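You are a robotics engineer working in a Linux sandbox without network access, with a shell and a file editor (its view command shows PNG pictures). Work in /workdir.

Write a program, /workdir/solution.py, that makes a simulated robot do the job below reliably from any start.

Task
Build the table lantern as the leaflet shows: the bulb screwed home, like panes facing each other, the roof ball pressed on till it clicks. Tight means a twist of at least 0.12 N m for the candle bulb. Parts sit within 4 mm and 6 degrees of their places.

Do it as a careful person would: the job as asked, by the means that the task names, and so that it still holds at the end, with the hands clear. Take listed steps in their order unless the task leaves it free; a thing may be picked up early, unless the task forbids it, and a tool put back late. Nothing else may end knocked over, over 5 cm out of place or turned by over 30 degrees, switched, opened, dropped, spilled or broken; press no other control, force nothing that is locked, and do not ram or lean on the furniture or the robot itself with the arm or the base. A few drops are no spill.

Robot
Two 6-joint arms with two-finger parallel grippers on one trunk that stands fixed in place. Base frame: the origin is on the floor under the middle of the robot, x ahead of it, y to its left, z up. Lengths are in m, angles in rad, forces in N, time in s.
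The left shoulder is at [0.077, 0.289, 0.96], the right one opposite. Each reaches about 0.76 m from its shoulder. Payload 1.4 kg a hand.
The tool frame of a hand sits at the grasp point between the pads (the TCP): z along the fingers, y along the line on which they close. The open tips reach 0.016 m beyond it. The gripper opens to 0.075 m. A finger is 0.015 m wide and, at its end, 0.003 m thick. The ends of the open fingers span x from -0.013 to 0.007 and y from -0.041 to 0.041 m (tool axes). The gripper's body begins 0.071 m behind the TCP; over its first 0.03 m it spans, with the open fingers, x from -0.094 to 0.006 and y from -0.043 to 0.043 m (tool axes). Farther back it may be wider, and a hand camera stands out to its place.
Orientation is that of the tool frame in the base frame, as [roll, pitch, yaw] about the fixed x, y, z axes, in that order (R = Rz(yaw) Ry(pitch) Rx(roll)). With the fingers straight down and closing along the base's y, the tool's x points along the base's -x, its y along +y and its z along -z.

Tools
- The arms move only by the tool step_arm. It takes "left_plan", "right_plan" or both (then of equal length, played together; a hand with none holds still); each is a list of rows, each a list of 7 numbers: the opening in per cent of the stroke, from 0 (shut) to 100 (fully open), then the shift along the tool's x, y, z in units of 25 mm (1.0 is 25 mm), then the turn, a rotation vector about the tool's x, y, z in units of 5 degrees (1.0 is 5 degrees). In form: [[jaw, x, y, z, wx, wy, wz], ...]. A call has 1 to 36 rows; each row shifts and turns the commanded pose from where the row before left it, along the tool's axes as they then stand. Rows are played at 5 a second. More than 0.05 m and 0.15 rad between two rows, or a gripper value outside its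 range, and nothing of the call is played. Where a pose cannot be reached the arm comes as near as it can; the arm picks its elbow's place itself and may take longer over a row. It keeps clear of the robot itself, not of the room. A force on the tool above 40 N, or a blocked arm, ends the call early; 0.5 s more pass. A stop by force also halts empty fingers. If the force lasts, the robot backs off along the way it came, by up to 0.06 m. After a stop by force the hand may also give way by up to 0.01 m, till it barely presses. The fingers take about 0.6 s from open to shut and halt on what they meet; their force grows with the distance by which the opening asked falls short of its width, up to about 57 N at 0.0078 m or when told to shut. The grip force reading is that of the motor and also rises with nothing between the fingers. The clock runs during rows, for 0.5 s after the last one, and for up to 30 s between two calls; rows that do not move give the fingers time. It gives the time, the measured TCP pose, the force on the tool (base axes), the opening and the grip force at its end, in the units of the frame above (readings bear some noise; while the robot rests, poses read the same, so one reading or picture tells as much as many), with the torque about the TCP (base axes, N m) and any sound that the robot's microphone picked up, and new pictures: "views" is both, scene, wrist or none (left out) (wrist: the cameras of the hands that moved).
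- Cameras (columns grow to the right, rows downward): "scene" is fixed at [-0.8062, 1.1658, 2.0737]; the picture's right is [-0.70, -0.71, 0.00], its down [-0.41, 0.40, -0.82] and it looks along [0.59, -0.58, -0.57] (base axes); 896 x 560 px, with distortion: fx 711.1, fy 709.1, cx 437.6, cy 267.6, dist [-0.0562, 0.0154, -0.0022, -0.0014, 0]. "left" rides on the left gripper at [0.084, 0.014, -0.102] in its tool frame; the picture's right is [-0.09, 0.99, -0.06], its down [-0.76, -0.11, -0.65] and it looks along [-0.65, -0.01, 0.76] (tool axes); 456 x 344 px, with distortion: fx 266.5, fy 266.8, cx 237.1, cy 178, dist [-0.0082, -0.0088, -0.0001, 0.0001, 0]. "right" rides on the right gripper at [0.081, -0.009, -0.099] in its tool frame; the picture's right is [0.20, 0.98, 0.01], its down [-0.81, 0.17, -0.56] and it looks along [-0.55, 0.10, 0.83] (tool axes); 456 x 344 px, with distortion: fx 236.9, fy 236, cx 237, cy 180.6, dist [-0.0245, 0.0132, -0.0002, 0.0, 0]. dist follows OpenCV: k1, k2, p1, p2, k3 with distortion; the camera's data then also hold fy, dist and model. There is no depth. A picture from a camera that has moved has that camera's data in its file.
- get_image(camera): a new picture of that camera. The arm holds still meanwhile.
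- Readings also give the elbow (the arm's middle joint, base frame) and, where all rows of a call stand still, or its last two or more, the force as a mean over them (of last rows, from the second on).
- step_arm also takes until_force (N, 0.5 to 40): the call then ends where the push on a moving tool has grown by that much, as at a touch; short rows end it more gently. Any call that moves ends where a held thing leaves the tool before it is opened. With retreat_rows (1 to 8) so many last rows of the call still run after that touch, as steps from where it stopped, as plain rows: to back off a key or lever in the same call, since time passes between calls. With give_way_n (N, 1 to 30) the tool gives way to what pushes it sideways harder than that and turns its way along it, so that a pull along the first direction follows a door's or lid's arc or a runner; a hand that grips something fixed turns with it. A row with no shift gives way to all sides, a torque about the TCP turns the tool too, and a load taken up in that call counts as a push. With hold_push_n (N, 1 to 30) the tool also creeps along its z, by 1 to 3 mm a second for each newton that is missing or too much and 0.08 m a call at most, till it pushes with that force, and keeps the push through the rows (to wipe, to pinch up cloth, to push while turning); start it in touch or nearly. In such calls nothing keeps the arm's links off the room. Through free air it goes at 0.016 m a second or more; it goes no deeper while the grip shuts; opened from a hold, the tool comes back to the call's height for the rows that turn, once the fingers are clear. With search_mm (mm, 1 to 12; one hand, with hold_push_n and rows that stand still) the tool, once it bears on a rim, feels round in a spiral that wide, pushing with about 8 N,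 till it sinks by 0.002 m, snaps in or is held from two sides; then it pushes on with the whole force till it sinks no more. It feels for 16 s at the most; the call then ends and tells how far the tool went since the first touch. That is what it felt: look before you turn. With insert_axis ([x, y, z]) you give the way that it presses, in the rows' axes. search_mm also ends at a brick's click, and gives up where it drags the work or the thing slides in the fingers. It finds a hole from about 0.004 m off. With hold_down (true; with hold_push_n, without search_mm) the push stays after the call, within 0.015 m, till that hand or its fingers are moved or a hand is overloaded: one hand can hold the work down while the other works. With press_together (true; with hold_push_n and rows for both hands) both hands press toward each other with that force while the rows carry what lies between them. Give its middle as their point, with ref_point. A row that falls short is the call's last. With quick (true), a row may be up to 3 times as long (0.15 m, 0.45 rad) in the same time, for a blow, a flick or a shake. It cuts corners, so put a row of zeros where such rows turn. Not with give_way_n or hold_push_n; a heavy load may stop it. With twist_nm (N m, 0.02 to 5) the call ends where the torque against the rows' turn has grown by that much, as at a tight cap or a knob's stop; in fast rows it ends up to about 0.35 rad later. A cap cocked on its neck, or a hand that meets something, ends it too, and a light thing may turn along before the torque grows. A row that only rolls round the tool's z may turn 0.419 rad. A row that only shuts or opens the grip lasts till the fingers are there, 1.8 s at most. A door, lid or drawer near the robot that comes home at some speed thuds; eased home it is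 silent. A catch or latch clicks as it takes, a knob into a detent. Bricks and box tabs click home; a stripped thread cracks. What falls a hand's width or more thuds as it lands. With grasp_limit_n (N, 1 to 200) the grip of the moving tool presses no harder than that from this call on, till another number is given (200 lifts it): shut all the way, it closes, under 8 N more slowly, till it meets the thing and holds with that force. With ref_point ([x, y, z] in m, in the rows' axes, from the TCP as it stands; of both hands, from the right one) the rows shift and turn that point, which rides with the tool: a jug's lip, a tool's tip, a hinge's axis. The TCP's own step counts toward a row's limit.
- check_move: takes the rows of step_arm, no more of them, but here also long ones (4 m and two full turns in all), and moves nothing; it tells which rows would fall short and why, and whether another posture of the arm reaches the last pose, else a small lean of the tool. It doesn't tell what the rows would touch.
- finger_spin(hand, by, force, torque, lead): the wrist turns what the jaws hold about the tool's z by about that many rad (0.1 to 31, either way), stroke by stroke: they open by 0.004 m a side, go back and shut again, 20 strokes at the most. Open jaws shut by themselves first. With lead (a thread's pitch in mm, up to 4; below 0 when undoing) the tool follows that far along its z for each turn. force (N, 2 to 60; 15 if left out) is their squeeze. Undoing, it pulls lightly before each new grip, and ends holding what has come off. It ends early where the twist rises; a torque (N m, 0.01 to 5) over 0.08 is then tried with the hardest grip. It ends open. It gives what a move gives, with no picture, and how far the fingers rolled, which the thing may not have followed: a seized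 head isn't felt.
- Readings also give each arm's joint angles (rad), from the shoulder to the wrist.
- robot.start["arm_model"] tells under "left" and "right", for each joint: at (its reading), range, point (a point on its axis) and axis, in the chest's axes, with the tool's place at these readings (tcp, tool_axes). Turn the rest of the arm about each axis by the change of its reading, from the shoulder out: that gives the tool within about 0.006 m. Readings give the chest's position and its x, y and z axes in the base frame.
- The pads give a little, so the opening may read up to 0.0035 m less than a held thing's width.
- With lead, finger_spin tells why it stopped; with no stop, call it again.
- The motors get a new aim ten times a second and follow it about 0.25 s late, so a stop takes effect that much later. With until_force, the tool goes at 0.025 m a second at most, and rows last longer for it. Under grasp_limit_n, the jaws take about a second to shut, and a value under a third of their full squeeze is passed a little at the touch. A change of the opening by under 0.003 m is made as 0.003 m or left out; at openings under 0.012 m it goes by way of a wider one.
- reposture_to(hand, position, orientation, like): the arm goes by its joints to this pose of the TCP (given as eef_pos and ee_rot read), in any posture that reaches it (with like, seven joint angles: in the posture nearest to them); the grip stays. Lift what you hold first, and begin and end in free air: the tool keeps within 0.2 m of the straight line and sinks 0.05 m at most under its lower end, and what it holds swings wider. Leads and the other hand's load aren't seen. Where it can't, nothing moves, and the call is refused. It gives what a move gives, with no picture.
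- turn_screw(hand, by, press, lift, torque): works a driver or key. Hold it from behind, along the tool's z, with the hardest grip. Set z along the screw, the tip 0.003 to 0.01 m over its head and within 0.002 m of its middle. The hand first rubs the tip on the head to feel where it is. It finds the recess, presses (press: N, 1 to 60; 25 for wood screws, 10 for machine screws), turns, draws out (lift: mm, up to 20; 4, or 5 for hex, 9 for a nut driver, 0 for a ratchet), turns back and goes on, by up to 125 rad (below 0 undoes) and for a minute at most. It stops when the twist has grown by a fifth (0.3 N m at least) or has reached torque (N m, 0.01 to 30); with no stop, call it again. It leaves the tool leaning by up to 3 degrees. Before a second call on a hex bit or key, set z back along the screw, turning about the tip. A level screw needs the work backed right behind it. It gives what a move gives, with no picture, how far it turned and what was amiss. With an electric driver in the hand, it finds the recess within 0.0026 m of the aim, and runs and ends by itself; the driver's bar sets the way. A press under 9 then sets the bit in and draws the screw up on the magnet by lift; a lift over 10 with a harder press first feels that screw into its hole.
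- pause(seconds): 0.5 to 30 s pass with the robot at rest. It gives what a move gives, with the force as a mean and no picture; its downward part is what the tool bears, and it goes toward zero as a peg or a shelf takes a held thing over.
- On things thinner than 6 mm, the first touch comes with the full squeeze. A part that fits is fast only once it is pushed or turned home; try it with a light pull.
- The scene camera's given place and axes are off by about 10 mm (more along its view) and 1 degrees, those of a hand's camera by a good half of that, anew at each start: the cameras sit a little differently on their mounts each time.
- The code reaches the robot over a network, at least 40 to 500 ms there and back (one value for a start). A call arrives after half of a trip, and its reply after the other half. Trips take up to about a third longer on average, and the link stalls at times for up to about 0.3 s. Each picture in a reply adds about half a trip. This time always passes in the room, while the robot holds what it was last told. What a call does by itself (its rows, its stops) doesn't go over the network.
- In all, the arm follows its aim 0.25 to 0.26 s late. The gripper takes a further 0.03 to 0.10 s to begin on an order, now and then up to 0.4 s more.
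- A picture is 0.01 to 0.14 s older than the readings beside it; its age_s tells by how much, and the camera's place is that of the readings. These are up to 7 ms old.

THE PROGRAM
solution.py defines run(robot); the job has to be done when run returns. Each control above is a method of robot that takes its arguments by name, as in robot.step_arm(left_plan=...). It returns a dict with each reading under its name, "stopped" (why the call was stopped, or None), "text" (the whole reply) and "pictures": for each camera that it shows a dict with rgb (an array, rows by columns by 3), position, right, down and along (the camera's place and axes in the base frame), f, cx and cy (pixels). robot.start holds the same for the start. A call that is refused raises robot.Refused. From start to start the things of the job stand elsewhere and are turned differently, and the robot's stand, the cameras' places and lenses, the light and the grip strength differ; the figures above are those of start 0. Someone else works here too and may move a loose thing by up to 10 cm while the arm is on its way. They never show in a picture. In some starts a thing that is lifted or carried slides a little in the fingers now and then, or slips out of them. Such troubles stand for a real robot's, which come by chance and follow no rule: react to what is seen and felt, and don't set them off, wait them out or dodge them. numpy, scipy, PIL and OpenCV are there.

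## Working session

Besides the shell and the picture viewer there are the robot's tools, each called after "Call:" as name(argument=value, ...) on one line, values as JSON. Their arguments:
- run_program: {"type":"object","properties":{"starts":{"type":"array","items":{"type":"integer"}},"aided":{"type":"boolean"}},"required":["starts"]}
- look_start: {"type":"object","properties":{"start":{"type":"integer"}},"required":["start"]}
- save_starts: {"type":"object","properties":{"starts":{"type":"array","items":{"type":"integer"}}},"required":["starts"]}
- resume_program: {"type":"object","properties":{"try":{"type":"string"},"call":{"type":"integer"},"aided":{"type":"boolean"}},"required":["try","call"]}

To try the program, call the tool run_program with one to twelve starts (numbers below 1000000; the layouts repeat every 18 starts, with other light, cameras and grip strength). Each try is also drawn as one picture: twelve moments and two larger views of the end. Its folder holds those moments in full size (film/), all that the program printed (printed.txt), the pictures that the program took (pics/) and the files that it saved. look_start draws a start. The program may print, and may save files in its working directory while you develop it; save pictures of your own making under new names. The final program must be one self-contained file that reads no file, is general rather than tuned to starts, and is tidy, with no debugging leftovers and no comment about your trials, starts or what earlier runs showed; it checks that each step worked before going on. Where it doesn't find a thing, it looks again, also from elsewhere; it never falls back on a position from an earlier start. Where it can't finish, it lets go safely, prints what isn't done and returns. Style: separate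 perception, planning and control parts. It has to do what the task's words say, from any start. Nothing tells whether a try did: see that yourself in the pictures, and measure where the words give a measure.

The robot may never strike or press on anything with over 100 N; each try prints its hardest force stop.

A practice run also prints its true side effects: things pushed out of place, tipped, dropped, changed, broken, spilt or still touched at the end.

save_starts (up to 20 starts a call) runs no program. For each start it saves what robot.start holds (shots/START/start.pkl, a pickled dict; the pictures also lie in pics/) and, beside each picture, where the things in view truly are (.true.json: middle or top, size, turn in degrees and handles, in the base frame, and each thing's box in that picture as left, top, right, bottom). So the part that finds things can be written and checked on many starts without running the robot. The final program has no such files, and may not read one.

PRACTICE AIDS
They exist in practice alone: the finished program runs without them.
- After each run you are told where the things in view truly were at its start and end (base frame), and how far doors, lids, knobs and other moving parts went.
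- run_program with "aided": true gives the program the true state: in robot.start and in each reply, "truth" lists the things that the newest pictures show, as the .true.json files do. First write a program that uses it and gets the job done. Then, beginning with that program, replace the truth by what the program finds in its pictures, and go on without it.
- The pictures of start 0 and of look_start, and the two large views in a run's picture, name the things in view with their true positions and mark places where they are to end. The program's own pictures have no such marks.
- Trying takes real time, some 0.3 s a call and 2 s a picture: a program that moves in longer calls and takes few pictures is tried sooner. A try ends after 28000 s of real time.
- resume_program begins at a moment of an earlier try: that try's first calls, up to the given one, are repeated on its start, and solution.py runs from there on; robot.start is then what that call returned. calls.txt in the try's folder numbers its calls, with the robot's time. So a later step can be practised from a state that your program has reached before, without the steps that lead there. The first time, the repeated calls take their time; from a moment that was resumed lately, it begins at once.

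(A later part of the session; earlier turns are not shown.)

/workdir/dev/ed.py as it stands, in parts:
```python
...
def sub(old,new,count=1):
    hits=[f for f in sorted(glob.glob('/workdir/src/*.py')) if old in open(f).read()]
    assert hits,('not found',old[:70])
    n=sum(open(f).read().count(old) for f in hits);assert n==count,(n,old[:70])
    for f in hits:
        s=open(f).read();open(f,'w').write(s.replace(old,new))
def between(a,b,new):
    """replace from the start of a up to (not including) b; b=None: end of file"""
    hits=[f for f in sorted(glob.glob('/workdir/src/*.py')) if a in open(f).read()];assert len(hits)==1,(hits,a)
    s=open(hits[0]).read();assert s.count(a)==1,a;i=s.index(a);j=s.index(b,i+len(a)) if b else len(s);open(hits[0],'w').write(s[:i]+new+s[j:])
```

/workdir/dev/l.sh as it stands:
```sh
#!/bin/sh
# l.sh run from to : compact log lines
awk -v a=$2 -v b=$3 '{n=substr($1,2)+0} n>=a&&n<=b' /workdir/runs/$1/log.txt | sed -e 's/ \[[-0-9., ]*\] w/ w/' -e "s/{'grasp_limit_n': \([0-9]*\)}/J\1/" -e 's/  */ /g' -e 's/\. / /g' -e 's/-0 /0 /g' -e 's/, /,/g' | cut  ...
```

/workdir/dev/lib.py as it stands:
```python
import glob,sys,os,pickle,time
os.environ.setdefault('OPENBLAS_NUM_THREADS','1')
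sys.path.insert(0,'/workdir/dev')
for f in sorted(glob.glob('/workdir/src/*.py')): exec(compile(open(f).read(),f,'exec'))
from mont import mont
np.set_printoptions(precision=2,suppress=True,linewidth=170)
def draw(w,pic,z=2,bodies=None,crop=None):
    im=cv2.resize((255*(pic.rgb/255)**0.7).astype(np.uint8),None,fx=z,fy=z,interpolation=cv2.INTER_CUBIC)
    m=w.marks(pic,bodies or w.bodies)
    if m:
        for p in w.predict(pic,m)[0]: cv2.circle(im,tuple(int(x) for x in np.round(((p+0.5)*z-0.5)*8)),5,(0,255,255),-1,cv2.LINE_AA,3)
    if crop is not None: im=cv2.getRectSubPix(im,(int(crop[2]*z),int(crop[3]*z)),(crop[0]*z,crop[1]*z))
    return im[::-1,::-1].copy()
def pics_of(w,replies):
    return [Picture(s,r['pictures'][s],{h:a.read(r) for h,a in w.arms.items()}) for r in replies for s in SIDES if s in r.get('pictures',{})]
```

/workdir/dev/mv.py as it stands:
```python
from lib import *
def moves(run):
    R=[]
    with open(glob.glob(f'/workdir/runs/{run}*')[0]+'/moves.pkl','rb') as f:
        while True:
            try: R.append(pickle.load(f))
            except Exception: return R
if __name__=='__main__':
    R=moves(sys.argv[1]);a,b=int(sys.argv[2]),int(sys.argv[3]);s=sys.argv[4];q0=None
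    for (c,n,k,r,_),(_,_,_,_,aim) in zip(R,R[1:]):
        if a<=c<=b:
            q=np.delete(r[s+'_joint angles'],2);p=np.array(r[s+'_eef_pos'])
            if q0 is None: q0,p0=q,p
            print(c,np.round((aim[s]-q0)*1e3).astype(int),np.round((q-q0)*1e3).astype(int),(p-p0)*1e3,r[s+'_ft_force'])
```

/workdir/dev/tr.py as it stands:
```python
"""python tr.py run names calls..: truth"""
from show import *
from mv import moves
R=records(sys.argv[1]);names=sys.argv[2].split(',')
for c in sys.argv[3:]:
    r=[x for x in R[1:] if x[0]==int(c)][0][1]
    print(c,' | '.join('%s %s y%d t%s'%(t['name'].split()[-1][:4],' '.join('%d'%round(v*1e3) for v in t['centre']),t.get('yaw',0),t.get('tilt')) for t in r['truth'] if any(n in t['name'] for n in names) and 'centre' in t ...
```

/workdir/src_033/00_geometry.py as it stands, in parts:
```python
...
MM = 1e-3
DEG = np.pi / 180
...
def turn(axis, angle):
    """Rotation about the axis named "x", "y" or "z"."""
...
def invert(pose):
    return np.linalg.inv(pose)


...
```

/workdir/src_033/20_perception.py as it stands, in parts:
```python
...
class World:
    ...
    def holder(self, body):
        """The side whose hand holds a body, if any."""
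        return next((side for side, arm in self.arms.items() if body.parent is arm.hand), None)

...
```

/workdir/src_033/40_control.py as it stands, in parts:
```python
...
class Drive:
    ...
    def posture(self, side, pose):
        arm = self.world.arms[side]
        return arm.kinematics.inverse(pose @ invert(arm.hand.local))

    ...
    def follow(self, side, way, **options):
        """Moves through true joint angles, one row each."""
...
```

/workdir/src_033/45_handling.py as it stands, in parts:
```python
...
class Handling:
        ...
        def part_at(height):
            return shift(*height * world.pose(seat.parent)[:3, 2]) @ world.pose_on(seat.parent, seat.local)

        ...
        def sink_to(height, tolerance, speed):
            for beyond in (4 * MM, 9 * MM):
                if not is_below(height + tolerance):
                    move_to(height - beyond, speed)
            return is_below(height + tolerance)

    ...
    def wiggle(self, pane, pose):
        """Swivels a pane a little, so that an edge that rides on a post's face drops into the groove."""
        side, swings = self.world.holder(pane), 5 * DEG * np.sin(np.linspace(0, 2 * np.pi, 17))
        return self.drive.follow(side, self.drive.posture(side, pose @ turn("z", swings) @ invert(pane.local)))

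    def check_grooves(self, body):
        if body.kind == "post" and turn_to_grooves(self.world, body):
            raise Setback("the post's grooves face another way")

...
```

```bash
cd /workdir/dev; python show.py 033_start76 2 1.6 387r 388r 410r 512r; W=170 ./l.sh 033_start76 545 568; python tr.py 033_start76 "lantern pane,lantern plinth,grooved post" 388 568
```

```text
[545]  r 5 t1441 [ 476.3 -216 833.3] [-2.3,0.1,1.2] w2.1 51.0
[546]  r 6 t1443 [ 474.9 -217.4 855.1] [0.2,1.0,-2.0] w2.1 51.0
[547]  r 6 t1445 [ 475.9 -216.1 861.7] [1.7,-0.1,-2.0] w2.1 51.5
[548] look r scen 0.88/754 pane 0.78/77 d[0 0.1 -0.4 0.1 0.3 -0.2]
[548] in hand [-1.6 0.1 -2.4 0.1 -0.3 0.2]
[548] PLACE pane on plinth [369.8 10.8 767.8 -0.6 0.5 -83.2]
[549]  r 19 t1450 [ 460.4 -159.4 1012.5] [-0.3,-0.7,-0.6] w2.1 50.6
[550]  r 18 t1454 [ 370.3 6.4 1005.2] [4.7,4.3,3.2] w2.1 50.8
[551] look r scen 0.92/425 pane 0.94/79 d[ 0 0 -0.2 0 -0.1 -0.1]
[551] in hand [-1.5 0 -2.2 0.1 -0.3 0.2]
[552]  l 32 t1462 [ 310.7 183 1026.4] [2.2,1.0,0.3] w3.6 0.2
[553]  l 31 t1469 [238.5 51.8 971.9] [0.0,-0.3,2.2] w3.6 0.0
[554] look l scen 0.82/419 pane 0.70/114 d[-0.5 0.1 0.1 0 0.1 -0.3]
[555]  r 12 t1473 [370.6 7.7 993.6] [4.7,3.2,2.6] w2.1 51.5
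[556] look r scen 0.92/465 pane 0.92/77 d[ 0 0 0 0 0 -0.]
[557] look l scen 0.83/403 pane 0.80/114 d[ 2.3 0.2 0.4 0.1 -0.3 0.7]
[557] POKE
[558]  r 15 t1477 [368.1 12.8 978.3] [4.0,3.4,1.2] w2.1 51.2
[558] threaded [-2.8 -1.7 -6.5 0.9 0.5 -1.3] 
[559]  r 5 t1478 [370.3 10.9 962.8] [-1.0,0.6,0.1] w2.1 51.0
[560]  r 19 t1483 [372.2 10.5 963.8] [-4.2,-3.6,-2.0] w2.1 51.0
[561]  r 13 t1486 [371.6 13.8 883.2] [0.5,-0.3,1.1] w2.1 51.1
[562]  r 7 t1488 [372.5 12.7 864.7] [1.8,1.2,2.0] w2.1 50.8
[563] look r scen 0.86/527 pane 0.55/7 d[ 0 0 0 0 0 0.]
[563] lowered [-1.7 1 1.1 0.4 0.5 0.1]
[564]  r 4 t1490 [371.6 12.1 864.4] [-2.7,-0.7,-1.4] w2.1 50.9
[565]  r 3 J200 t1491 [371.4 12.4 864.4] [-1.5,-1.1,-0.2] w14.1 0.0
[566]  r 7 t1493 [374.1 -7.9 907.3] [-0.4,1.4,-1.9] w14.1 0.0
[567] look r scen 0.86/671 pane 0.83/22 d[-0.1 0.6 -0.1 -1.1 0 -0.1]
[568] look l scen 0.71/335 pane 0.57/24 d[ 0.5 0 -1.8 0.1 -0.4 0.1]
[568] SITS pane True [-0.7 0.3 -1 -0.8 0 0.1] TRUTH [0.372,0.011,0.831] est-true [0 1 -4.] yaw -83.0 tilt 0
[568] STEP 9 green pane 1 cpu 114
[568] REACH pane right cost 0.5 [ 0 0 93.6 -173.9 0 46.6] tilt 30 w 3.1
388 plin 319 5 769 y-83 t0 | post 380 -46 828 y-83 t5 | post 366 70 828 y7 t4 | post 259 52 827 y97 t0 | post 273 -55 827 y-172 t0 | pane 266 -1 831 y98 t0 | pane 373 14 846 y-82 t1 | pane 431 -222 803 y95 t3 | pane 561 -209 803 y-85 t3
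568 plin 319 4 769 y-84 t0 | post 378 -43 827 y-84 t0 | post 366 64 827 y6 t0 | post 259 51 827 y96 t0 | post 271 -56 827 y-173 t0 | pane 265 -2 831 y96 t0 | pane 372 11 831 y-83 t0 | pane 431 -222 803 y95 t3 | pane 561 -209 803 y-85 t3
```

View /workdir/dev/a.png

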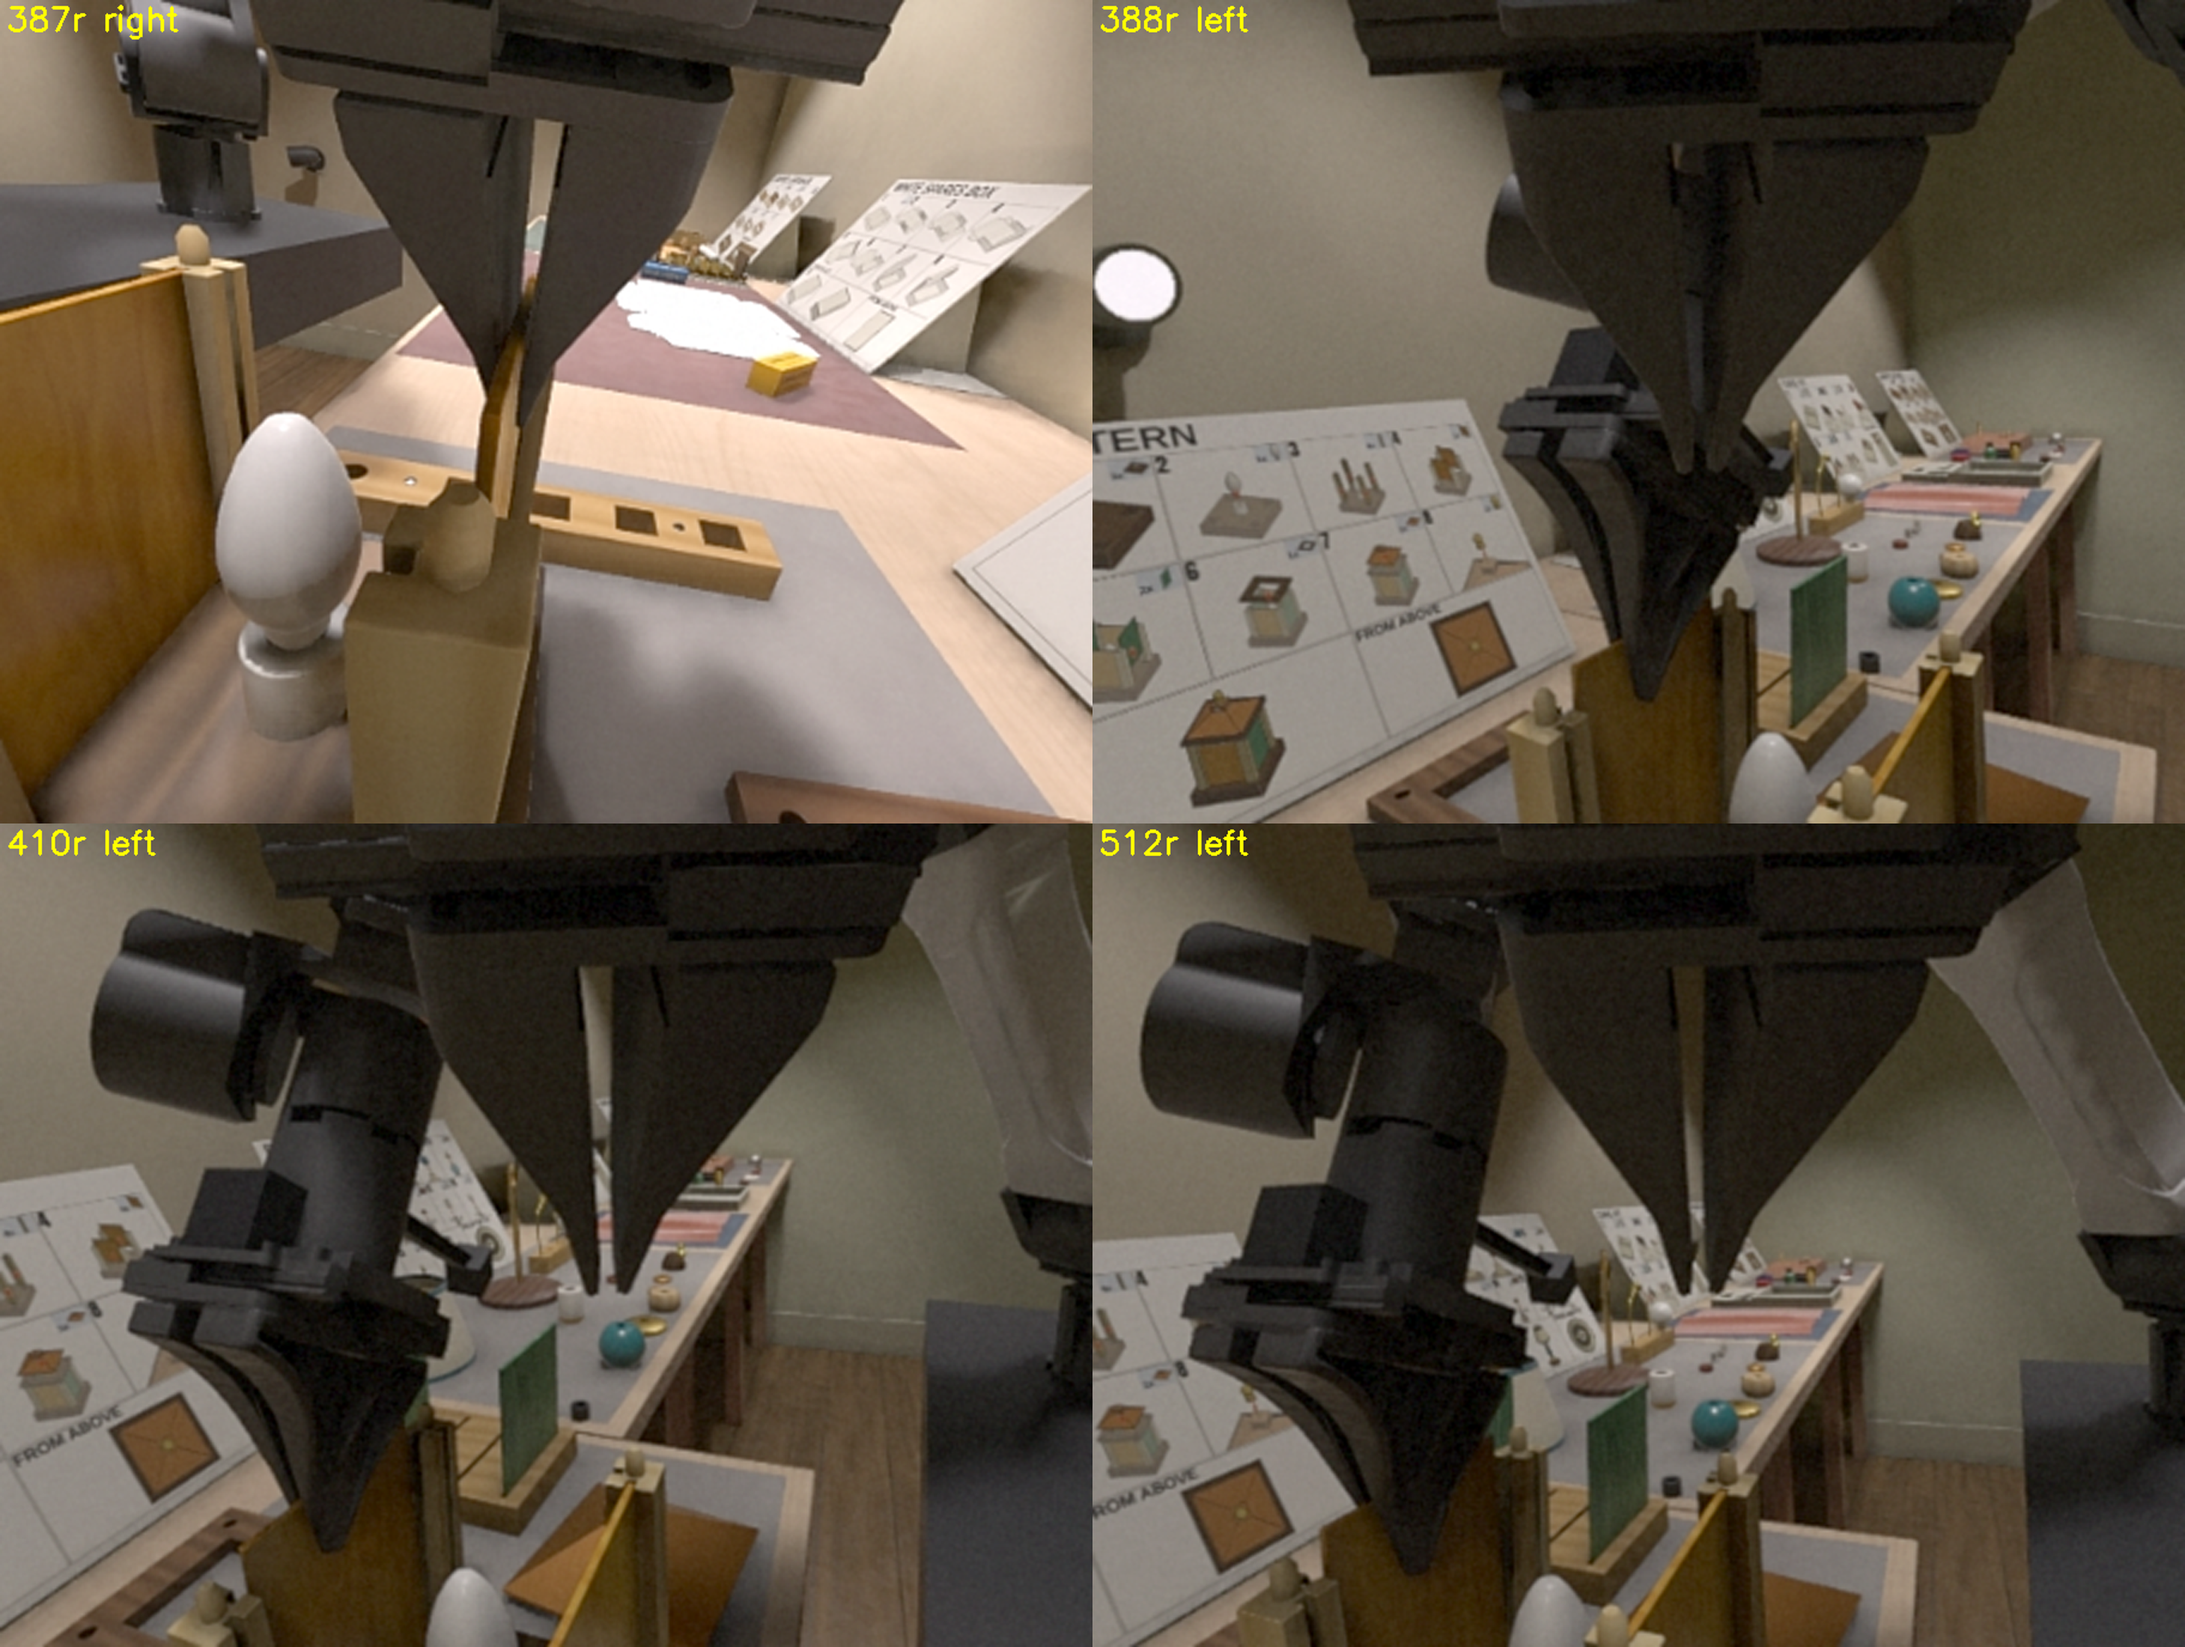

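```bash
cd /workdir; sed -n 60,140p dev/spy.py | cut -c1-220; grep -n wiggle dev/*.py | cut -c1-160; cat dev/build.py
```

```text
dev/e1.py:11:                self.wiggle(body, part_at(mouth - 0.022 * entered))
dev/e1.py:16:""","""    def wiggle(self, pane, pose):
dev/e1.py:24:                self.wiggle(body, part_at(mouth - 0.022 * entered))
dev/e1.py:26:""","""                entered = sink_to(mouth - 0.022, 6 * MM, 0.04) and self.wiggle(body, part_at(mouth - 0.026))
"""python dev/build.py            -> final solution.py
   python dev/build.py dev [last=N] [ck.pkl ...] -> with logging hooks"""
import sys,glob,base64,zlib,pickle
s=''.join(open(f).read() for f in sorted(glob.glob('/workdir/src/*.py')))
if len(sys.argv)>1:
    ck=[];last=None;extra=''
    for a in sys.argv[2:]:
        if a.startswith('last='): last=int(a[5:]);continue
        if a.endswith('.py'): extra+=open(a).read();continue
        b=open(a,'rb').read();ck.append(base64.b64encode(zlib.compress(b)).decode());print(a,'resume at call',pickle.loads(b)['call'])
    s+=open('/workdir/dev/hooks.py').read()+'\nCK=%r\nLAST=%r\n'%(ck,last)+open('/workdir/dev/spy.py').read()+extra
compile(s,'solution.py','exec');open('/workdir/solution.py','w').write(s);print(len(s.splitlines()),'lines')
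```

```bash
cd /workdir; cat dev/spy.py | cut -c1-200; cat dev/ed.py
```

```text
NAMES={'plinth':'lantern plinth','post':'grooved post','pane':'lantern pane','frame':'top frame','roof':'copper roof','ball':'roof ball','bulb':'candle bulb'}
def after(cls,name,note,before=None):
    old=getattr(cls,name)
    def new(self,*a,**k):
        if before: before(self,*a,**k)
        r=old(self,*a,**k)
        if note: note(self,r,*a,**k)
        return r
    setattr(cls,name,new)
def truth_of(robot,w,b):
    T=[t for t in robot.truth or [] if t['name']==NAMES.get(b.kind) and 'centre' in t]
    c=apply(w.pose(b),[(np.concatenate(b.shape.corners).max(0)+np.concatenate(b.shape.corners).min(0))/2*w.scale])[0]
    if not T: return ''
    t=min(T,key=lambda t:norm(t['centre']-c));return 'TRUTH %s est-true %s yaw %s tilt %s'%(t['centre'],np.round((c-t['centre'])*1e3),t.get('yaw'),t.get('tilt'))
_observe=observe
def observe(w,p,focus=()):
    old={b:b.local for b in focus};m=_observe(w,p,focus)
    with open('aft.pkl','ab') as o: pickle.dump((CALLS[0],dict(dump_world(w),cov=None)),o)
    say('look',p.side[0],'scen %.2f/%d'%pooled([v for b,v in m.items() if b not in focus]),*['%s %.2f/%d d%s'%(b.kind,*m[b],vec(w.metric(invert(old[b])@b.local) if b.parent.in_kit else invert(old[b])@
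_choose=Search.choose
def choose(self,body,poses,*a,**k):
    self.notes=[];r=_choose(self,body,poses,*a,**k)
    if 'rack' not in body.parent.kind or body.origin: say('choose',body.kind,*self.notes,'->',round(r,1),vec(self.world.pose(body)))
    return r
Search.choose=choose
after(Search,'fit',lambda s,r,*a,**k:s.__dict__.setdefault('notes',[]).append('%.2f'%r[0]))
after(Handling,'reach_around',lambda s,r,b,side,g,*a:say('grasp err',vec(invert(pose_to_grasp(s.world,b)@g.pose)@s.drive.tool(side)),truth_of(s.drive.robot,s.world,b)),
      lambda s,b,side,g,*a:say('REACH',b.kind,side,'cost %.1f'%g.cost,vec(g.pose),'tilt',tl(s.world.pose(b)@g.pose),'w %.1f'%(g.width*1e3)))
after(Handling,'check_hold',lambda s,r,b,*a:say('in hand',vec(b.local@b.grasp.pose)))
after(Handling,'place',lambda s,r,b,seat,*a:say('lowered',vec(invert(s.world.pose_on(*seat[:2]))@s.world.pose(b))),lambda s,b,seat,*a:say('PLACE',b.kind,'on',seat.parent.kind,vec(s.world.pose_on(*seat
after(Handling,'thread',lambda s,r,b,at,*a:say('threaded',vec(invert(at(0))@s.world.pose(b)),b.grooves if b.kind=='post' else ''))
after(Handling,'sits',lambda s,r,b,seat,*a:say('SITS',b.kind,r,vec(invert(s.world.pose_on(*seat[:2]))@s.world.pose(b)),truth_of(s.drive.robot,s.world,b)))
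after(Lookout,'survey',lambda s,r:say('scale %.3f'%(s.world.scale*1e3),*[a.errors[0]/DEG for a in s.world.arms.values()],[p.colour for p in s.world.all('pane')]))
_sb=Setback.__init__
def sb(self,*a): say('SETBACK',*a);_sb(self,*a)
Setback.__init__=sb
def checkpoint(job,name,step):
    d=job.drive;names=[n for n,_ in Job.steps(job)]+[name];i=names.index(name)
    pickle.dump(dict(call=CALLS[0],t=d.reply['t'],step=i,start=job.first,world=dump_world(job.world),drive={k:v for k,v in d.__dict__.items() if k not in('robot','world','reply')}),open('ck%d.pkl'%i,'
after(Job,'persist',None,checkpoint)
def run(robot):
    spy=Spy(robot);c=None
    if CK and robot.start['t']>0:
        c=min([pickle.loads(zlib.decompress(base64.b64decode(k))) for k in CK],key=lambda c:abs(c['t']-robot.start['t']));spy.start=c['start'];CALLS[0]=c['call']
    job=Job(spy);job.first=slim(spy.start)
    steps=list(job.steps())
    if c:
        job.world.__dict__.update(load_world(c['start'],c['world']).__dict__);job.drive.__dict__.update(c['drive']);job.drive.reply=robot.start
    job.steps=lambda:steps[c['step'] if c else 0:LAST]
    spy.world=job.world;spy.drive=job.drive
    with open('rec.pkl','wb') as o: pickle.dump((CALLS[0],job.first,dump_world(job.world)),o)
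    try: job.run()
    except Exception: say(traceback.format_exc());print('CRASH')
after(Drive,'send',None,lambda s,side,aims,**k:say('POKE') if sys._getframe(2).f_code.co_name=='stroke' and sys._getframe(2).f_locals['bottom']<0 else None)
import sys
import glob
def sub(old,new,count=1):
    hits=[f for f in sorted(glob.glob('/workdir/src/*.py')) if old in open(f).read()]
    assert hits,('not found',old[:70])
    n=sum(open(f).read().count(old) for f in hits);assert n==count,(n,old[:70])
    for f in hits:
        s=open(f).read();open(f,'w').write(s.replace(old,new))
def between(a,b,new):
    """replace from the start of a up to (not including) b; b=None: end of file"""
    hits=[f for f in sorted(glob.glob('/workdir/src/*.py')) if a in open(f).read()];assert len(hits)==1,(hits,a)
    s=open(hits[0]).read();assert s.count(a)==1,a;i=s.index(a);j=s.index(b,i+len(a)) if b else len(s);open(hits[0],'w').write(s[:i]+new+s[j:])
```

```bash
cd /workdir/dev; cat > e.py <<'EOF'
from ed import *
sub("""                entered = sink_to(mouth - 0.022, 6 * MM, 0.04) and self.wiggle(body, part_at(mouth - 0.026))
                if not (entered and sink_to(0.018, 6 * MM, 0.04)):
""","""                entered = sink_to(mouth - 0.022, 6 * MM, 0.04)
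                if not (entered and self.wiggle(body, part_at, mouth - 0.026, 0.025) and sink_to(0.018, 6 * MM, 0.04)):
""")
between("    def wiggle(self, pane, pose):","    def check_grooves",'''    def wiggle(self, pane, pane_at, top, bottom):
        """Lowers a pane with a swivel, so that an edge that rides on a post's face drops into the groove."""
        side, shares = self.world.holder(pane), np.linspace(0, 1, 49)
        swivels = turn("z", (5 - 2 * shares) * DEG * np.sin(6 * np.pi * shares))
        poses = [pane_at(top + share * (bottom - top)) for share in shares] @ swivels
        return self.drive.follow(side, self.drive.posture(side, poses @ invert(pane.local)))

''')
EOF
python e.py; cd ..; python dev/sum.py 033 75 | cut -c200-400; python dev/build.py dev last=9 runs/033_start76/ck8.pkl runs/033_start75/ck7.pkl
```

```text
n} >plx1 |8@407 paR30 >plx1 |9@445 paR23 >plx1 |10@479 paR30 >plx1 |11@513 frR15 >plx1 |12@544 roR25 >plx1 |13@575 LOST:ball@579 baR30 >rox1 baR5 <625: heard: snap> |14@629 END@631
runs/033_start76/ck8.pkl resume at call 354
runs/033_start75/ck7.pkl resume at call 357
2745 lines
```

Call:
resume_program(try="033_start76", call=354, aided=true)

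```text
start 76: the program ran to its end; ended at 1046 s after 44 calls; force stops 0; side effects: none; picture: runs/034_start76/film.png
truly, at the start (base frame, m): lantern plinth middle [0.528, 0.042, 0.769], turned -56.0 degrees; grooved post middle [0.329, 0.145, 0.819], turned -85.0 degrees; grooved post middle [0.378, 0.15, 0.819], turned 5.0 degrees; grooved post middle [0.428, 0.155, 0.819], turned -175.0 degrees; grooved post middle [0.477, 0.159, 0.819], turned -85.0 degrees; lantern pane middle [0.481, -0.217, 0.803], turned 95.0 degrees; lantern pane middle [0.524, -0.213, 0.803], turned -85.0 degrees; lantern pane middle [0.431, -0.222, 0.803], turned 95.0 degrees; lantern pane middle [0.561, -0.209, 0.803], turned -85.0 degrees; top frame middle [0.306, 0.013, 0.744], turned -87.0 degrees; copper roof middle [0.325, -0.171, 0.77], turned -93.0 degrees; candle bulb middle [0.264, 0.139, 0.791], turned 95.0 degrees; roof ball middle [0.614, -0.252, 0.748], turned -112.0 degrees; glazed ball middle [0.463, -0.466, 0.761], turned -120.0 degrees; black neck sleeve middle [0.452, -0.339, 0.745], turned -106.0 degrees; brass foot cup middle [0.482, -0.578, 0.743], turned -78.0 degrees
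truly, at the end (base frame, m): lantern plinth middle [0.319, 0.005, 0.769], turned -83.0 degrees; grooved post middle [0.38, -0.041, 0.827], turned -84.0 degrees; grooved post middle [0.366, 0.066, 0.827], turned 7.0 degrees; grooved post middle [0.259, 0.052, 0.827], turned 97.0 degrees; grooved post middle [0.273, -0.055, 0.827], turned -172.0 degrees; lantern pane middle [0.266, -0.001, 0.831], turned 98.0 degrees; lantern pane middle [0.373, 0.013, 0.831], turned -82.0 degrees; lantern pane middle [0.431, -0.222, 0.803], turned 95.0 degrees; lantern pane middle [0.561, -0.209, 0.803], turned -85.0 degrees; top frame middle [0.548, -0.028, 0.744], turned -172.0 degrees; copper roof middle [0.325, -0.171, 0.77], turned -93.0 degrees; candle bulb middle [0.319, 0.005, 0.826], turned 43.0 degrees; roof ball middle [0.614, -0.252, 0.748], turned -112.0 degrees; glazed ball middle [0.463, -0.466, 0.761], turned -120.0 degrees; black neck sleeve middle [0.452, -0.339, 0.745], turned -106.0 degrees; brass foot cup middle [0.482, -0.578, 0.743], turned -78.0 degrees
truly, parts that move: white spares box right lid wing turns from 90 (shut) to 0 (open) degrees: 0 at the start, 0 to 0 on the way, 0 at the end; white spares box lid flap turns from 90 (shut) to 0 (open) degrees: 0 at the start, 0 to 0 on the way, 0 at the end
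The lantern is built.
```

```bash
cd /workdir; W=150 dev/l.sh 034_start76 369 398
```

```text
[369] look r scen 0.86/689 pane 0.87/76 d[ 0 0.1 0.3 0.1 0 -0.2]
[369] in hand [ 1 0.1 0.4 0.2 -0.1 0.2]
[369] PLACE pane on plinth [370.1 13.9 767.9 -0.5 0.6 -82.3]
[370]  r 25 t976 [ 367.7 15.6 1024.1] [3.1,0.9,2.4] w2.1 51.1
[371] look r scen 0.92/322 pane 0.95/76 d[ 0 0 0 0 -0.1 0 ]
[371] in hand [ 0.9 0.1 0.5 0.2 -0.1 0.2]
[372]  l 23 t982 [ 331.2 229.6 1009.1] [2.2,1.2,2.5] w3.6 0.1
[373]  l 22 t988 [ 263.4 102.6 1008.4] [1.4,0.9,0.3] w3.6 0.0
[374] look l scen 0.86/471 pane 0.80/78 d[1.6 0.3 0.9 0.2 0 0.4]
[375]  r 12 t991 [ 371.3 17.6 1008.7] [4.6,1.9,1.7] w2.1 51.1
[376] look r scen 0.89/340 pane 0.94/77 d[-0.3 -0.4 0.1 -0.1 0.1 -0.1]
[377] look l scen 0.87/466 pane 0.73/83 d[ 0 0 0 0 0 0.]
[377] POKE
[378]  r 15 t995 [ 371.4 16.9 1000.4] [5.3,2.1,2.9] w2.1 50.8
[379]  r 12 t998 [ 371.5 13.6 1005.3] [4.1,1.7,1.7] w2.1 51.1
[380] look r scen 0.93/342 pane 0.95/77 d[-0.1 -0.1 0 0 0 0 ]
[381] look l scen 0.88/455 pane 0.80/83 d[ 0.3 0 0.1 0 -0.1 0 ]
[381] POKE
[382]  r 15 t1002 [367.9 13.1 994.2] [6.3,4.0,3.4] w2.1 50.5
[382] threaded [ 1.1 -1.9 -5.3 1.3 0.3 -0.7] 
[383]  r 5 t1004 [371.9 17.3 977.7] [-5.3,-3.3,-1.8] w2.1 51.0
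[384]  r 26 t1010 [371.6 19.5 940.3] [5.3,2.1,0.6] w2.1 51.4
[385]  r 25 t1015 [373.1 18.1 908.1] [-1.9,-1.2,-1.6] w2.1 51.0
[386]  r 6 t1017 [372.3 17.9 897 ] [-0.4,-0.7,1.1] w2.1 50.9
[387]  r 7 t1019 [373.2 16.5 878.5] [-0.9,-0.1,2.3] w2.1 50.8
[388] look r scen 0.86/455 pane 0.54/6 d[0 0 0 0 0 -0.]
[388] lowered [-1.9 0.4 0.2 0.4 0.2 0.3]
[389]  r 4 t1020 [372 17.8 878.2] [-4.2,-4.1,-1.1] w2.1 50.8
[390]  r 3 J200 t1022 [372.4 17.4 878.5] [0.0,0.4,0.0] w14.1 0.0
[391]  r 6 t1024 [374.4 -3 907.7] [-0.7,0.6,-1.6] w14.1 0.0
[392]  r 5 t1026 [375.3 -2.7 910.6] [1.3,2.1,-0.9] w14.1 0.0
[393] look r scen 0.90/553 pane 0.60/28 d[-0.3 0.8 0.4 -1.1 -0.2 1.2]
[394] look l scen 0.85/399 pane 0.48/27 d[0 0 -0.1 0 0 0 ]
[394] SITS pane True [-3.3 0 0.1 -0.9 -0.2 1.6] TRUTH [0.373,0.013,0.831] est-true [-1 5 -3.] yaw -82.0 tilt 0
[394] STEP 14 clearing the hands cpu 4
[395]  l 22 t1031 [ 345.8 236.1 1022.7] [-2.2,-0.8,-2.0] w3.6 0.0
[396]  l 22 t1036 [ 338.1 399.6 1032.4] [-1.5,-0.7,-2.2] w3.6 0.1
[397]  r 21 t1042 [ 420.4 -205.1 982.4] [4.1,0.9,0.8] w4.5 0.0
[398]  r 20 t1046 [ 337.3 -405.7 1032.4] [3.3,-1.2,1.0] w4.5 0.0
```

Call:
resume_program(try="033_start75", call=357, aided=true)

```text
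start 75: the program ran to its end; ended at 2964 s after 517 calls; force stops 0; side effects: none; picture: runs/035_start75/film.png
truly, at the start (base frame, m): lantern plinth middle [0.54, -0.011, 0.77], turned 98.0 degrees; grooved post middle [0.355, 0.121, 0.823], turned -90.0 degrees; grooved post middle [0.406, 0.121, 0.823], turned 0.0 degrees; grooved post middle [0.458, 0.121, 0.823], turned 180.0 degrees; grooved post middle [0.509, 0.12, 0.823], turned -90.0 degrees; lantern pane middle [0.418, -0.254, 0.806], turned -90.0 degrees; lantern pane middle [0.515, -0.255, 0.806], turned -90.0 degrees; lantern pane middle [0.47, -0.255, 0.806], turned -90.0 degrees; lantern pane middle [0.554, -0.255, 0.806], turned -90.0 degrees; top frame middle [0.328, -0.032, 0.745], turned -93.0 degrees; copper roof middle [0.315, -0.223, 0.771], turned -87.0 degrees; candle bulb middle [0.287, 0.122, 0.794], turned 90.0 degrees; roof ball middle [0.396, 0.2, 0.749], turned 112.0 degrees; black neck sleeve middle [0.43, -0.385, 0.745], turned -50.0 degrees
truly, at the end (base frame, m): lantern plinth middle [0.333, -0.026, 0.77], turned 90.0 degrees; grooved post middle [0.389, -0.083, 0.832], turned -90.0 degrees; grooved post middle [0.277, 0.03, 0.832], turned 90.0 degrees; grooved post middle [0.277, -0.082, 0.832], turned -180.0 degrees; lantern pane middle [0.426, -0.254, 0.806], turned -90.0 degrees; lantern pane middle [0.515, -0.255, 0.806], turned -90.0 degrees; lantern pane middle [0.47, -0.255, 0.806], turned -90.0 degrees; lantern pane middle [0.554, -0.255, 0.806], turned -90.0 degrees; top frame middle [0.535, -0.063, 0.745], turned 90.0 degrees; copper roof middle [0.315, -0.223, 0.771], turned -87.0 degrees; candle bulb middle [0.333, -0.026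, 0.831], turned -33.0 degrees; roof ball middle [0.396, 0.2, 0.749], turned 112.0 degrees; black neck sleeve middle [0.43, -0.385, 0.745], turned -50.0 degrees; bulb packet middle [0.575, 0.517, 0.755], turned 29.0 degrees; brass-footed lampholder middle [0.575, -0.531, 0.759], turned 82.0 degrees; white spares box right lid wing middle [0.514, 0.664, 0.74], turned to 0.0 degrees (shut 90.0, open 0.0)
truly, parts that move: white spares box right lid wing turns from 90 (shut) to 0 (open) degrees: 0 at the start, 0 to 0 on the way, 0 at the end
amber pane 2: the left arm was stopped on its way: None
amber pane 2: the fingers do not get around the pane
amber pane 2: the frame was not found
amber pane 2: the frame was not found
amber pane 2: the frame was not found
amber pane 2: the plinth was not found
amber pane 2: the plinth was not found
amber pane 2: the plinth was not found
amber pane 2: the plinth was not found
amber pane 2: the plinth was not found
Not done: amber pane 2
```

```bash
cd /workdir; head -12 runs/035_start75/log.txt | cut -c1-220; python - <<'EOF'
import pickle
for f in ('runs/033_start76/ck8.pkl','runs/033_start75/ck7.pkl'):
    c=pickle.load(open(f,'rb'));print(f,'call',c['call'],'t',c['t'],'step',c['step'])
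EOF
grep -nE '^ *(35[4-8])\b' runs/033_start75/calls.txt | cut -c1-120; diff -r src src_033 | head -40
```

```text
[354] STEP 8 amber pane 2 cpu 1
[354] REACH pane right cost 1.2 [   0.     0.   106.  -173.9    0.    46.6] tilt 30 w 3.1
[355]    . l 32  t938 [343.4  27.5 978.2] [-6.3, 7.4, -4.7] [-0.02, -0.06, -0.08] w3.4 0.2 !!left hand out of reach, approached as far as the arm can: row 8 (row 8: joint 4 at its end (1 is at the shoulder); short by 0.0
[355] SETBACK the left arm was stopped on its way: None
[355] REACH pane right cost 1.2 [   0.     0.   106.  -173.9    0.    46.6] tilt 30 w 3.1
[356]    . l 21  t943 [ 395.6  222.1 1014.5] [8.2, -2.9, 3.4] [0.05, -0.01, 0.09] w3.4 0.0
[357]    . l 21  t948 [ 337.7  396.3 1032.9] [2.7, 0.4, 1.7] [0.02, 0.03, 0.02] w3.4 0.0
[358]    . r 25  t955 [ 444.7 -383.2  838.1] [-4.4, 1.7, 0.3] [-0.04, 0.01, 0.01] w20.6 0.0
[359]    . r 24  t960 [ 482.5 -443.9  776.5] [-0.5, -1.2, 1.9] [0.05, 0.01, 0.0] w20.6 0.0
[360] look r scen 0.28/248 pane 0.35/29 d[ 0.  0.  0. -0. -0.  0.] LOST:roof
[361]    . r 23  t966 [ 502.2 -268.   927.7] [-0.2, 0.0, -1.9] [0.01, -0.01, 0.04] w20.6 0.0
[362]    . r 8  t969 [ 527.8 -237.7  923.6] [-3.0, -0.6, -0.6] [-0.01, 0.05, -0.01] w20.6 0.0
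runs/033_start76/ck8.pkl call 354 t 935.4 step 8
runs/033_start75/ck7.pkl call 357 t 934.5 step 7
354:354 932.8 s step_arm
355:355 934.5 s step_arm
356:356 934.7 s get_image
357:357 935.2 s get_image
358:358 941.3 s step_arm
diff -r src/45_handling.py src_033/45_handling.py
260,261c260,261
<                 entered = sink_to(mouth - 0.022, 6 * MM, 0.04)
<                 if not (entered and self.wiggle(body, part_at, mouth - 0.026, 0.025) and sink_to(0.018, 6 * MM, 0.04)):
---
>                 entered = sink_to(mouth - 0.022, 6 * MM, 0.04) and self.wiggle(body, part_at(mouth - 0.026))
>                 if not (entered and sink_to(0.018, 6 * MM, 0.04)):
280,285c280,283
<     def wiggle(self, pane, pane_at, top, bottom):
<         """Lowers a pane with a swivel, so that an edge that rides on a post's face drops into the groove."""
<         side, shares = self.world.holder(pane), np.linspace(0, 1, 49)
<         swivels = turn("z", (5 - 2 * shares) * DEG * np.sin(6 * np.pi * shares))
<         poses = [pane_at(top + share * (bottom - top)) for share in shares] @ swivels
<         return self.drive.follow(side, self.drive.posture(side, poses @ invert(pane.local)))
---
>     def wiggle(self, pane, pose):
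>         """Swivels a pane a little, so that an edge that rides on a post's face drops into the groove."""
>         side, swings = self.world.holder(pane), 5 * DEG * np.sin(np.linspace(0, 2 * np.pi, 17))
>         return self.drive.follow(side, self.drive.posture(side, pose @ turn("z", swings) @ invert(pane.local)))
```

```bash
cd /workdir; python dev/build.py dev last=11 runs/033_start75/ck7.pkl; W=150 dev/l.sh 033_start83 576 606
```

```text
runs/033_start75/ck7.pkl resume at call 357
2745 lines
[576]  l 5 t1530 [388.2 145.1 771.8] [-0.3,-0.8,1.2] w37.4 0.2
[577]  l 5 t1531 [388.1 144.9 769.5] [-2.3,0.2,1.2] w37.4 0.0
[577] grasp err [ 0.3 0.3 2.8 0 0 0.1] TRUTH [0.388,0.144,0.758] est-true [ 0 7 -2.] yaw 156.0 tilt 86
[578]  l 3 J200 t1533 [388.1 144.9 769.6] [-1.9,1.3,0.6] w17.5 59.2
[579]  l 4 t1534 [388.1 145.1 769.7] [-0.9,-0.1,0.2] w17.5 59.4
[580]  l 6 t1536 [386.8 145.8 778.8] [-0.8,-1.1,-1.5] w17.5 59.0
[581] look l scen 0.96/52 ball 0.93/51 d[ 0.2 -0.4 -0.5 -0.5 0.6 -1.3]
[581] in hand [-0.1 0 -2.4 1.3 0.6 -0.5]
[581] PLACE ball on roof [ 401.3 -106.8 944 -0.3 0.5 -30.3]
[582]  l 35 t1544 [405.9 55.2 941.7] [1.2,0.0,-0.6] w17.5 59.0
[583]  l 35 t1552 [ 387.2 -109.6 988.8] [-0.7,0.1,2.1] w17.5 58.9
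[584] look l scen 0.83/67 ball 0.90/48 d[ 0.2 0 0.1 0 0.3 0.1]
[584] in hand [-0.2 0 -2.2 1.2 0.8 -0.5]
[585]  r 30 t1559 [ 449.5 -159.9 1020.4] [-5.3,-0.1,-1.9] w3.6 0.0
[586] look r scen 0.87/268 ball 0.79/19 d[-1.3 -0.3 -0.3 -0.3 0.5 -0.9]
[589]  l 12 t1563 [ 388.2 -109.9 978.8] [0.2,1.3,0.5] w17.5 59.0
[590] look l scen 0.72/109 ball 0.72/42 d[-0.2 0 -0.2 0.2 0 -0.1]
[591] look r scen 0.92/283 ball 0.97/17 d[ 1.1 0.3 0.5 0.5 -0.8 0.7]
[591] POKE
[592]  l 15 t1567 [ 385.7 -110.9 970.2] [-0.1,0.3,2.0] w17.5 58.9
[592] threaded [0 -1.3 -6.1 0 -0.6 -0.2] 
[593]  l 6 t1569 [ 387.7 -109.8 969.5] [0.3,1.1,3.4] w17.5 59.2
[594]  l 5 t1570 [ 387 -111.8 968.9] [-1.4,1.8,4.1] w17.5 59.0
[595] look l scen 0.70/66 ball 0.79/19 d[ 2.4 1.6 -0.4 4.3 -7.4 2 ]
[595] lowered [ 3.9 -2.1 1.5 3.4 -9.5 2 ]
[596]  l 6 t1572 [ 387.4 -111.8 969.9] [-0.1,0.6,1.8] w17.5 59.6
[597]  l 3 J200 t1574 [ 387 -111.9 969.6] [-0.4,0.2,2.2] w29.5 0.2
[598]  l 5 t1576 [360.5 -98.5 962.1] [2.7,-2.3,-1.9] w29.5 0.1
[599]  l 5 t1577 [358.8 -96.7 966 ] [2.4,-2.6,-2.3] w29.5 0.0
[600] look l scen 0.70/188 ball 0.47/28 d[ 1.6 1.4 -0.4 0.1 0 0.1]
[601] look r scen 0.89/274 ball 0.43/31 d[-0.9 -1 0.2 0 0 -0.2]
[601] SITS ball False [ 5.1 -1.5 2.5 4.1 -9.8 1.7] TRUTH [0.395,-0.116,0.961] est-true [ 8 5 -1.] yaw 124.0 tilt 0
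[601] SETBACK the ball does not sit where it should
[602]  l 35 t1586 [508.1 143.9 986.7] [2.3,-1.1,-1.6] w29.5 0.1
[603]  l 35 t1594 [ 336.1 392.4 1039.3] [0.8,-0.1,-2.1] w4.9 0.1
[604]  r 21 t1600 [ 473.3 -184.6 922.7] [2.6,-1.0,0.2] w3.6 0.0
[605] look r scen 0.80/452 LOST:ball
[606]  r 24 t1607 [ 420 -95.4 1038.7] [-0.4,-1.5,-1.3] w3.6 0.2
```

Call:
resume_program(try="033_start75", call=357, aided=true)

```text
start 75: the program ran to its end; ended at 1314 s after 140 calls; force stops 0; side effects: none; picture: runs/036_start75/film.png
truly, at the start (base frame, m): lantern plinth middle [0.54, -0.011, 0.77], turned 98.0 degrees; grooved post middle [0.355, 0.121, 0.823], turned -90.0 degrees; grooved post middle [0.406, 0.121, 0.823], turned 0.0 degrees; grooved post middle [0.458, 0.121, 0.823], turned 180.0 degrees; grooved post middle [0.509, 0.12, 0.823], turned -90.0 degrees; lantern pane middle [0.418, -0.254, 0.806], turned -90.0 degrees; lantern pane middle [0.515, -0.255, 0.806], turned -90.0 degrees; lantern pane middle [0.47, -0.255, 0.806], turned -90.0 degrees; lantern pane middle [0.554, -0.255, 0.806], turned -90.0 degrees; top frame middle [0.328, -0.032, 0.745], turned -93.0 degrees; copper roof middle [0.315, -0.223, 0.771], turned -87.0 degrees; candle bulb middle [0.287, 0.122, 0.794], turned 90.0 degrees; roof ball middle [0.396, 0.2, 0.749], turned 112.0 degrees; black neck sleeve middle [0.43, -0.385, 0.745], turned -50.0 degrees
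truly, at the end (base frame, m): lantern plinth middle [0.333, -0.026, 0.77], turned 90.0 degrees; grooved post middle [0.389, 0.029, 0.832], turned 0.0 degrees; grooved post middle [0.388, -0.083, 0.832], turned -90.0 degrees; grooved post middle [0.277, 0.03, 0.832], turned 90.0 degrees; grooved post middle [0.277, -0.082, 0.832], turned 180.0 degrees; lantern pane middle [0.277, -0.027, 0.835], turned -90.0 degrees; lantern pane middle [0.388, -0.028, 0.835], turned -90.0 degrees; lantern pane middle [0.332, -0.082, 0.835], turned -180.0 degrees; lantern pane middle [0.332, 0.03, 0.835], turned -180.0 degrees; top frame middle [0.535, -0.063, 0.745], turned 90.0 degrees; copper roof middle [0.315, -0.223, 0.771], turned -87.0 degrees; glazed ball middle [0.445, -0.468, 0.761], turned -97.0 degrees; black neck sleeve middle [0.43, -0.385, 0.745], turned -50.0 degrees; brass foot cup middle [0.489, -0.602, 0.744], turned -53.0 degrees; bulb packet middle [0.575, 0.517, 0.755], turned 29.0 degrees; brass-footed lampholder middle [0.575, -0.531, 0.759], turned 82.0 degrees
truly, parts that move: white spares box right lid wing turns from 90 (shut) to 0 (open) degrees: 0 at the start, 0 to 0 on the way, 0 at the end
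The lantern is built.
```

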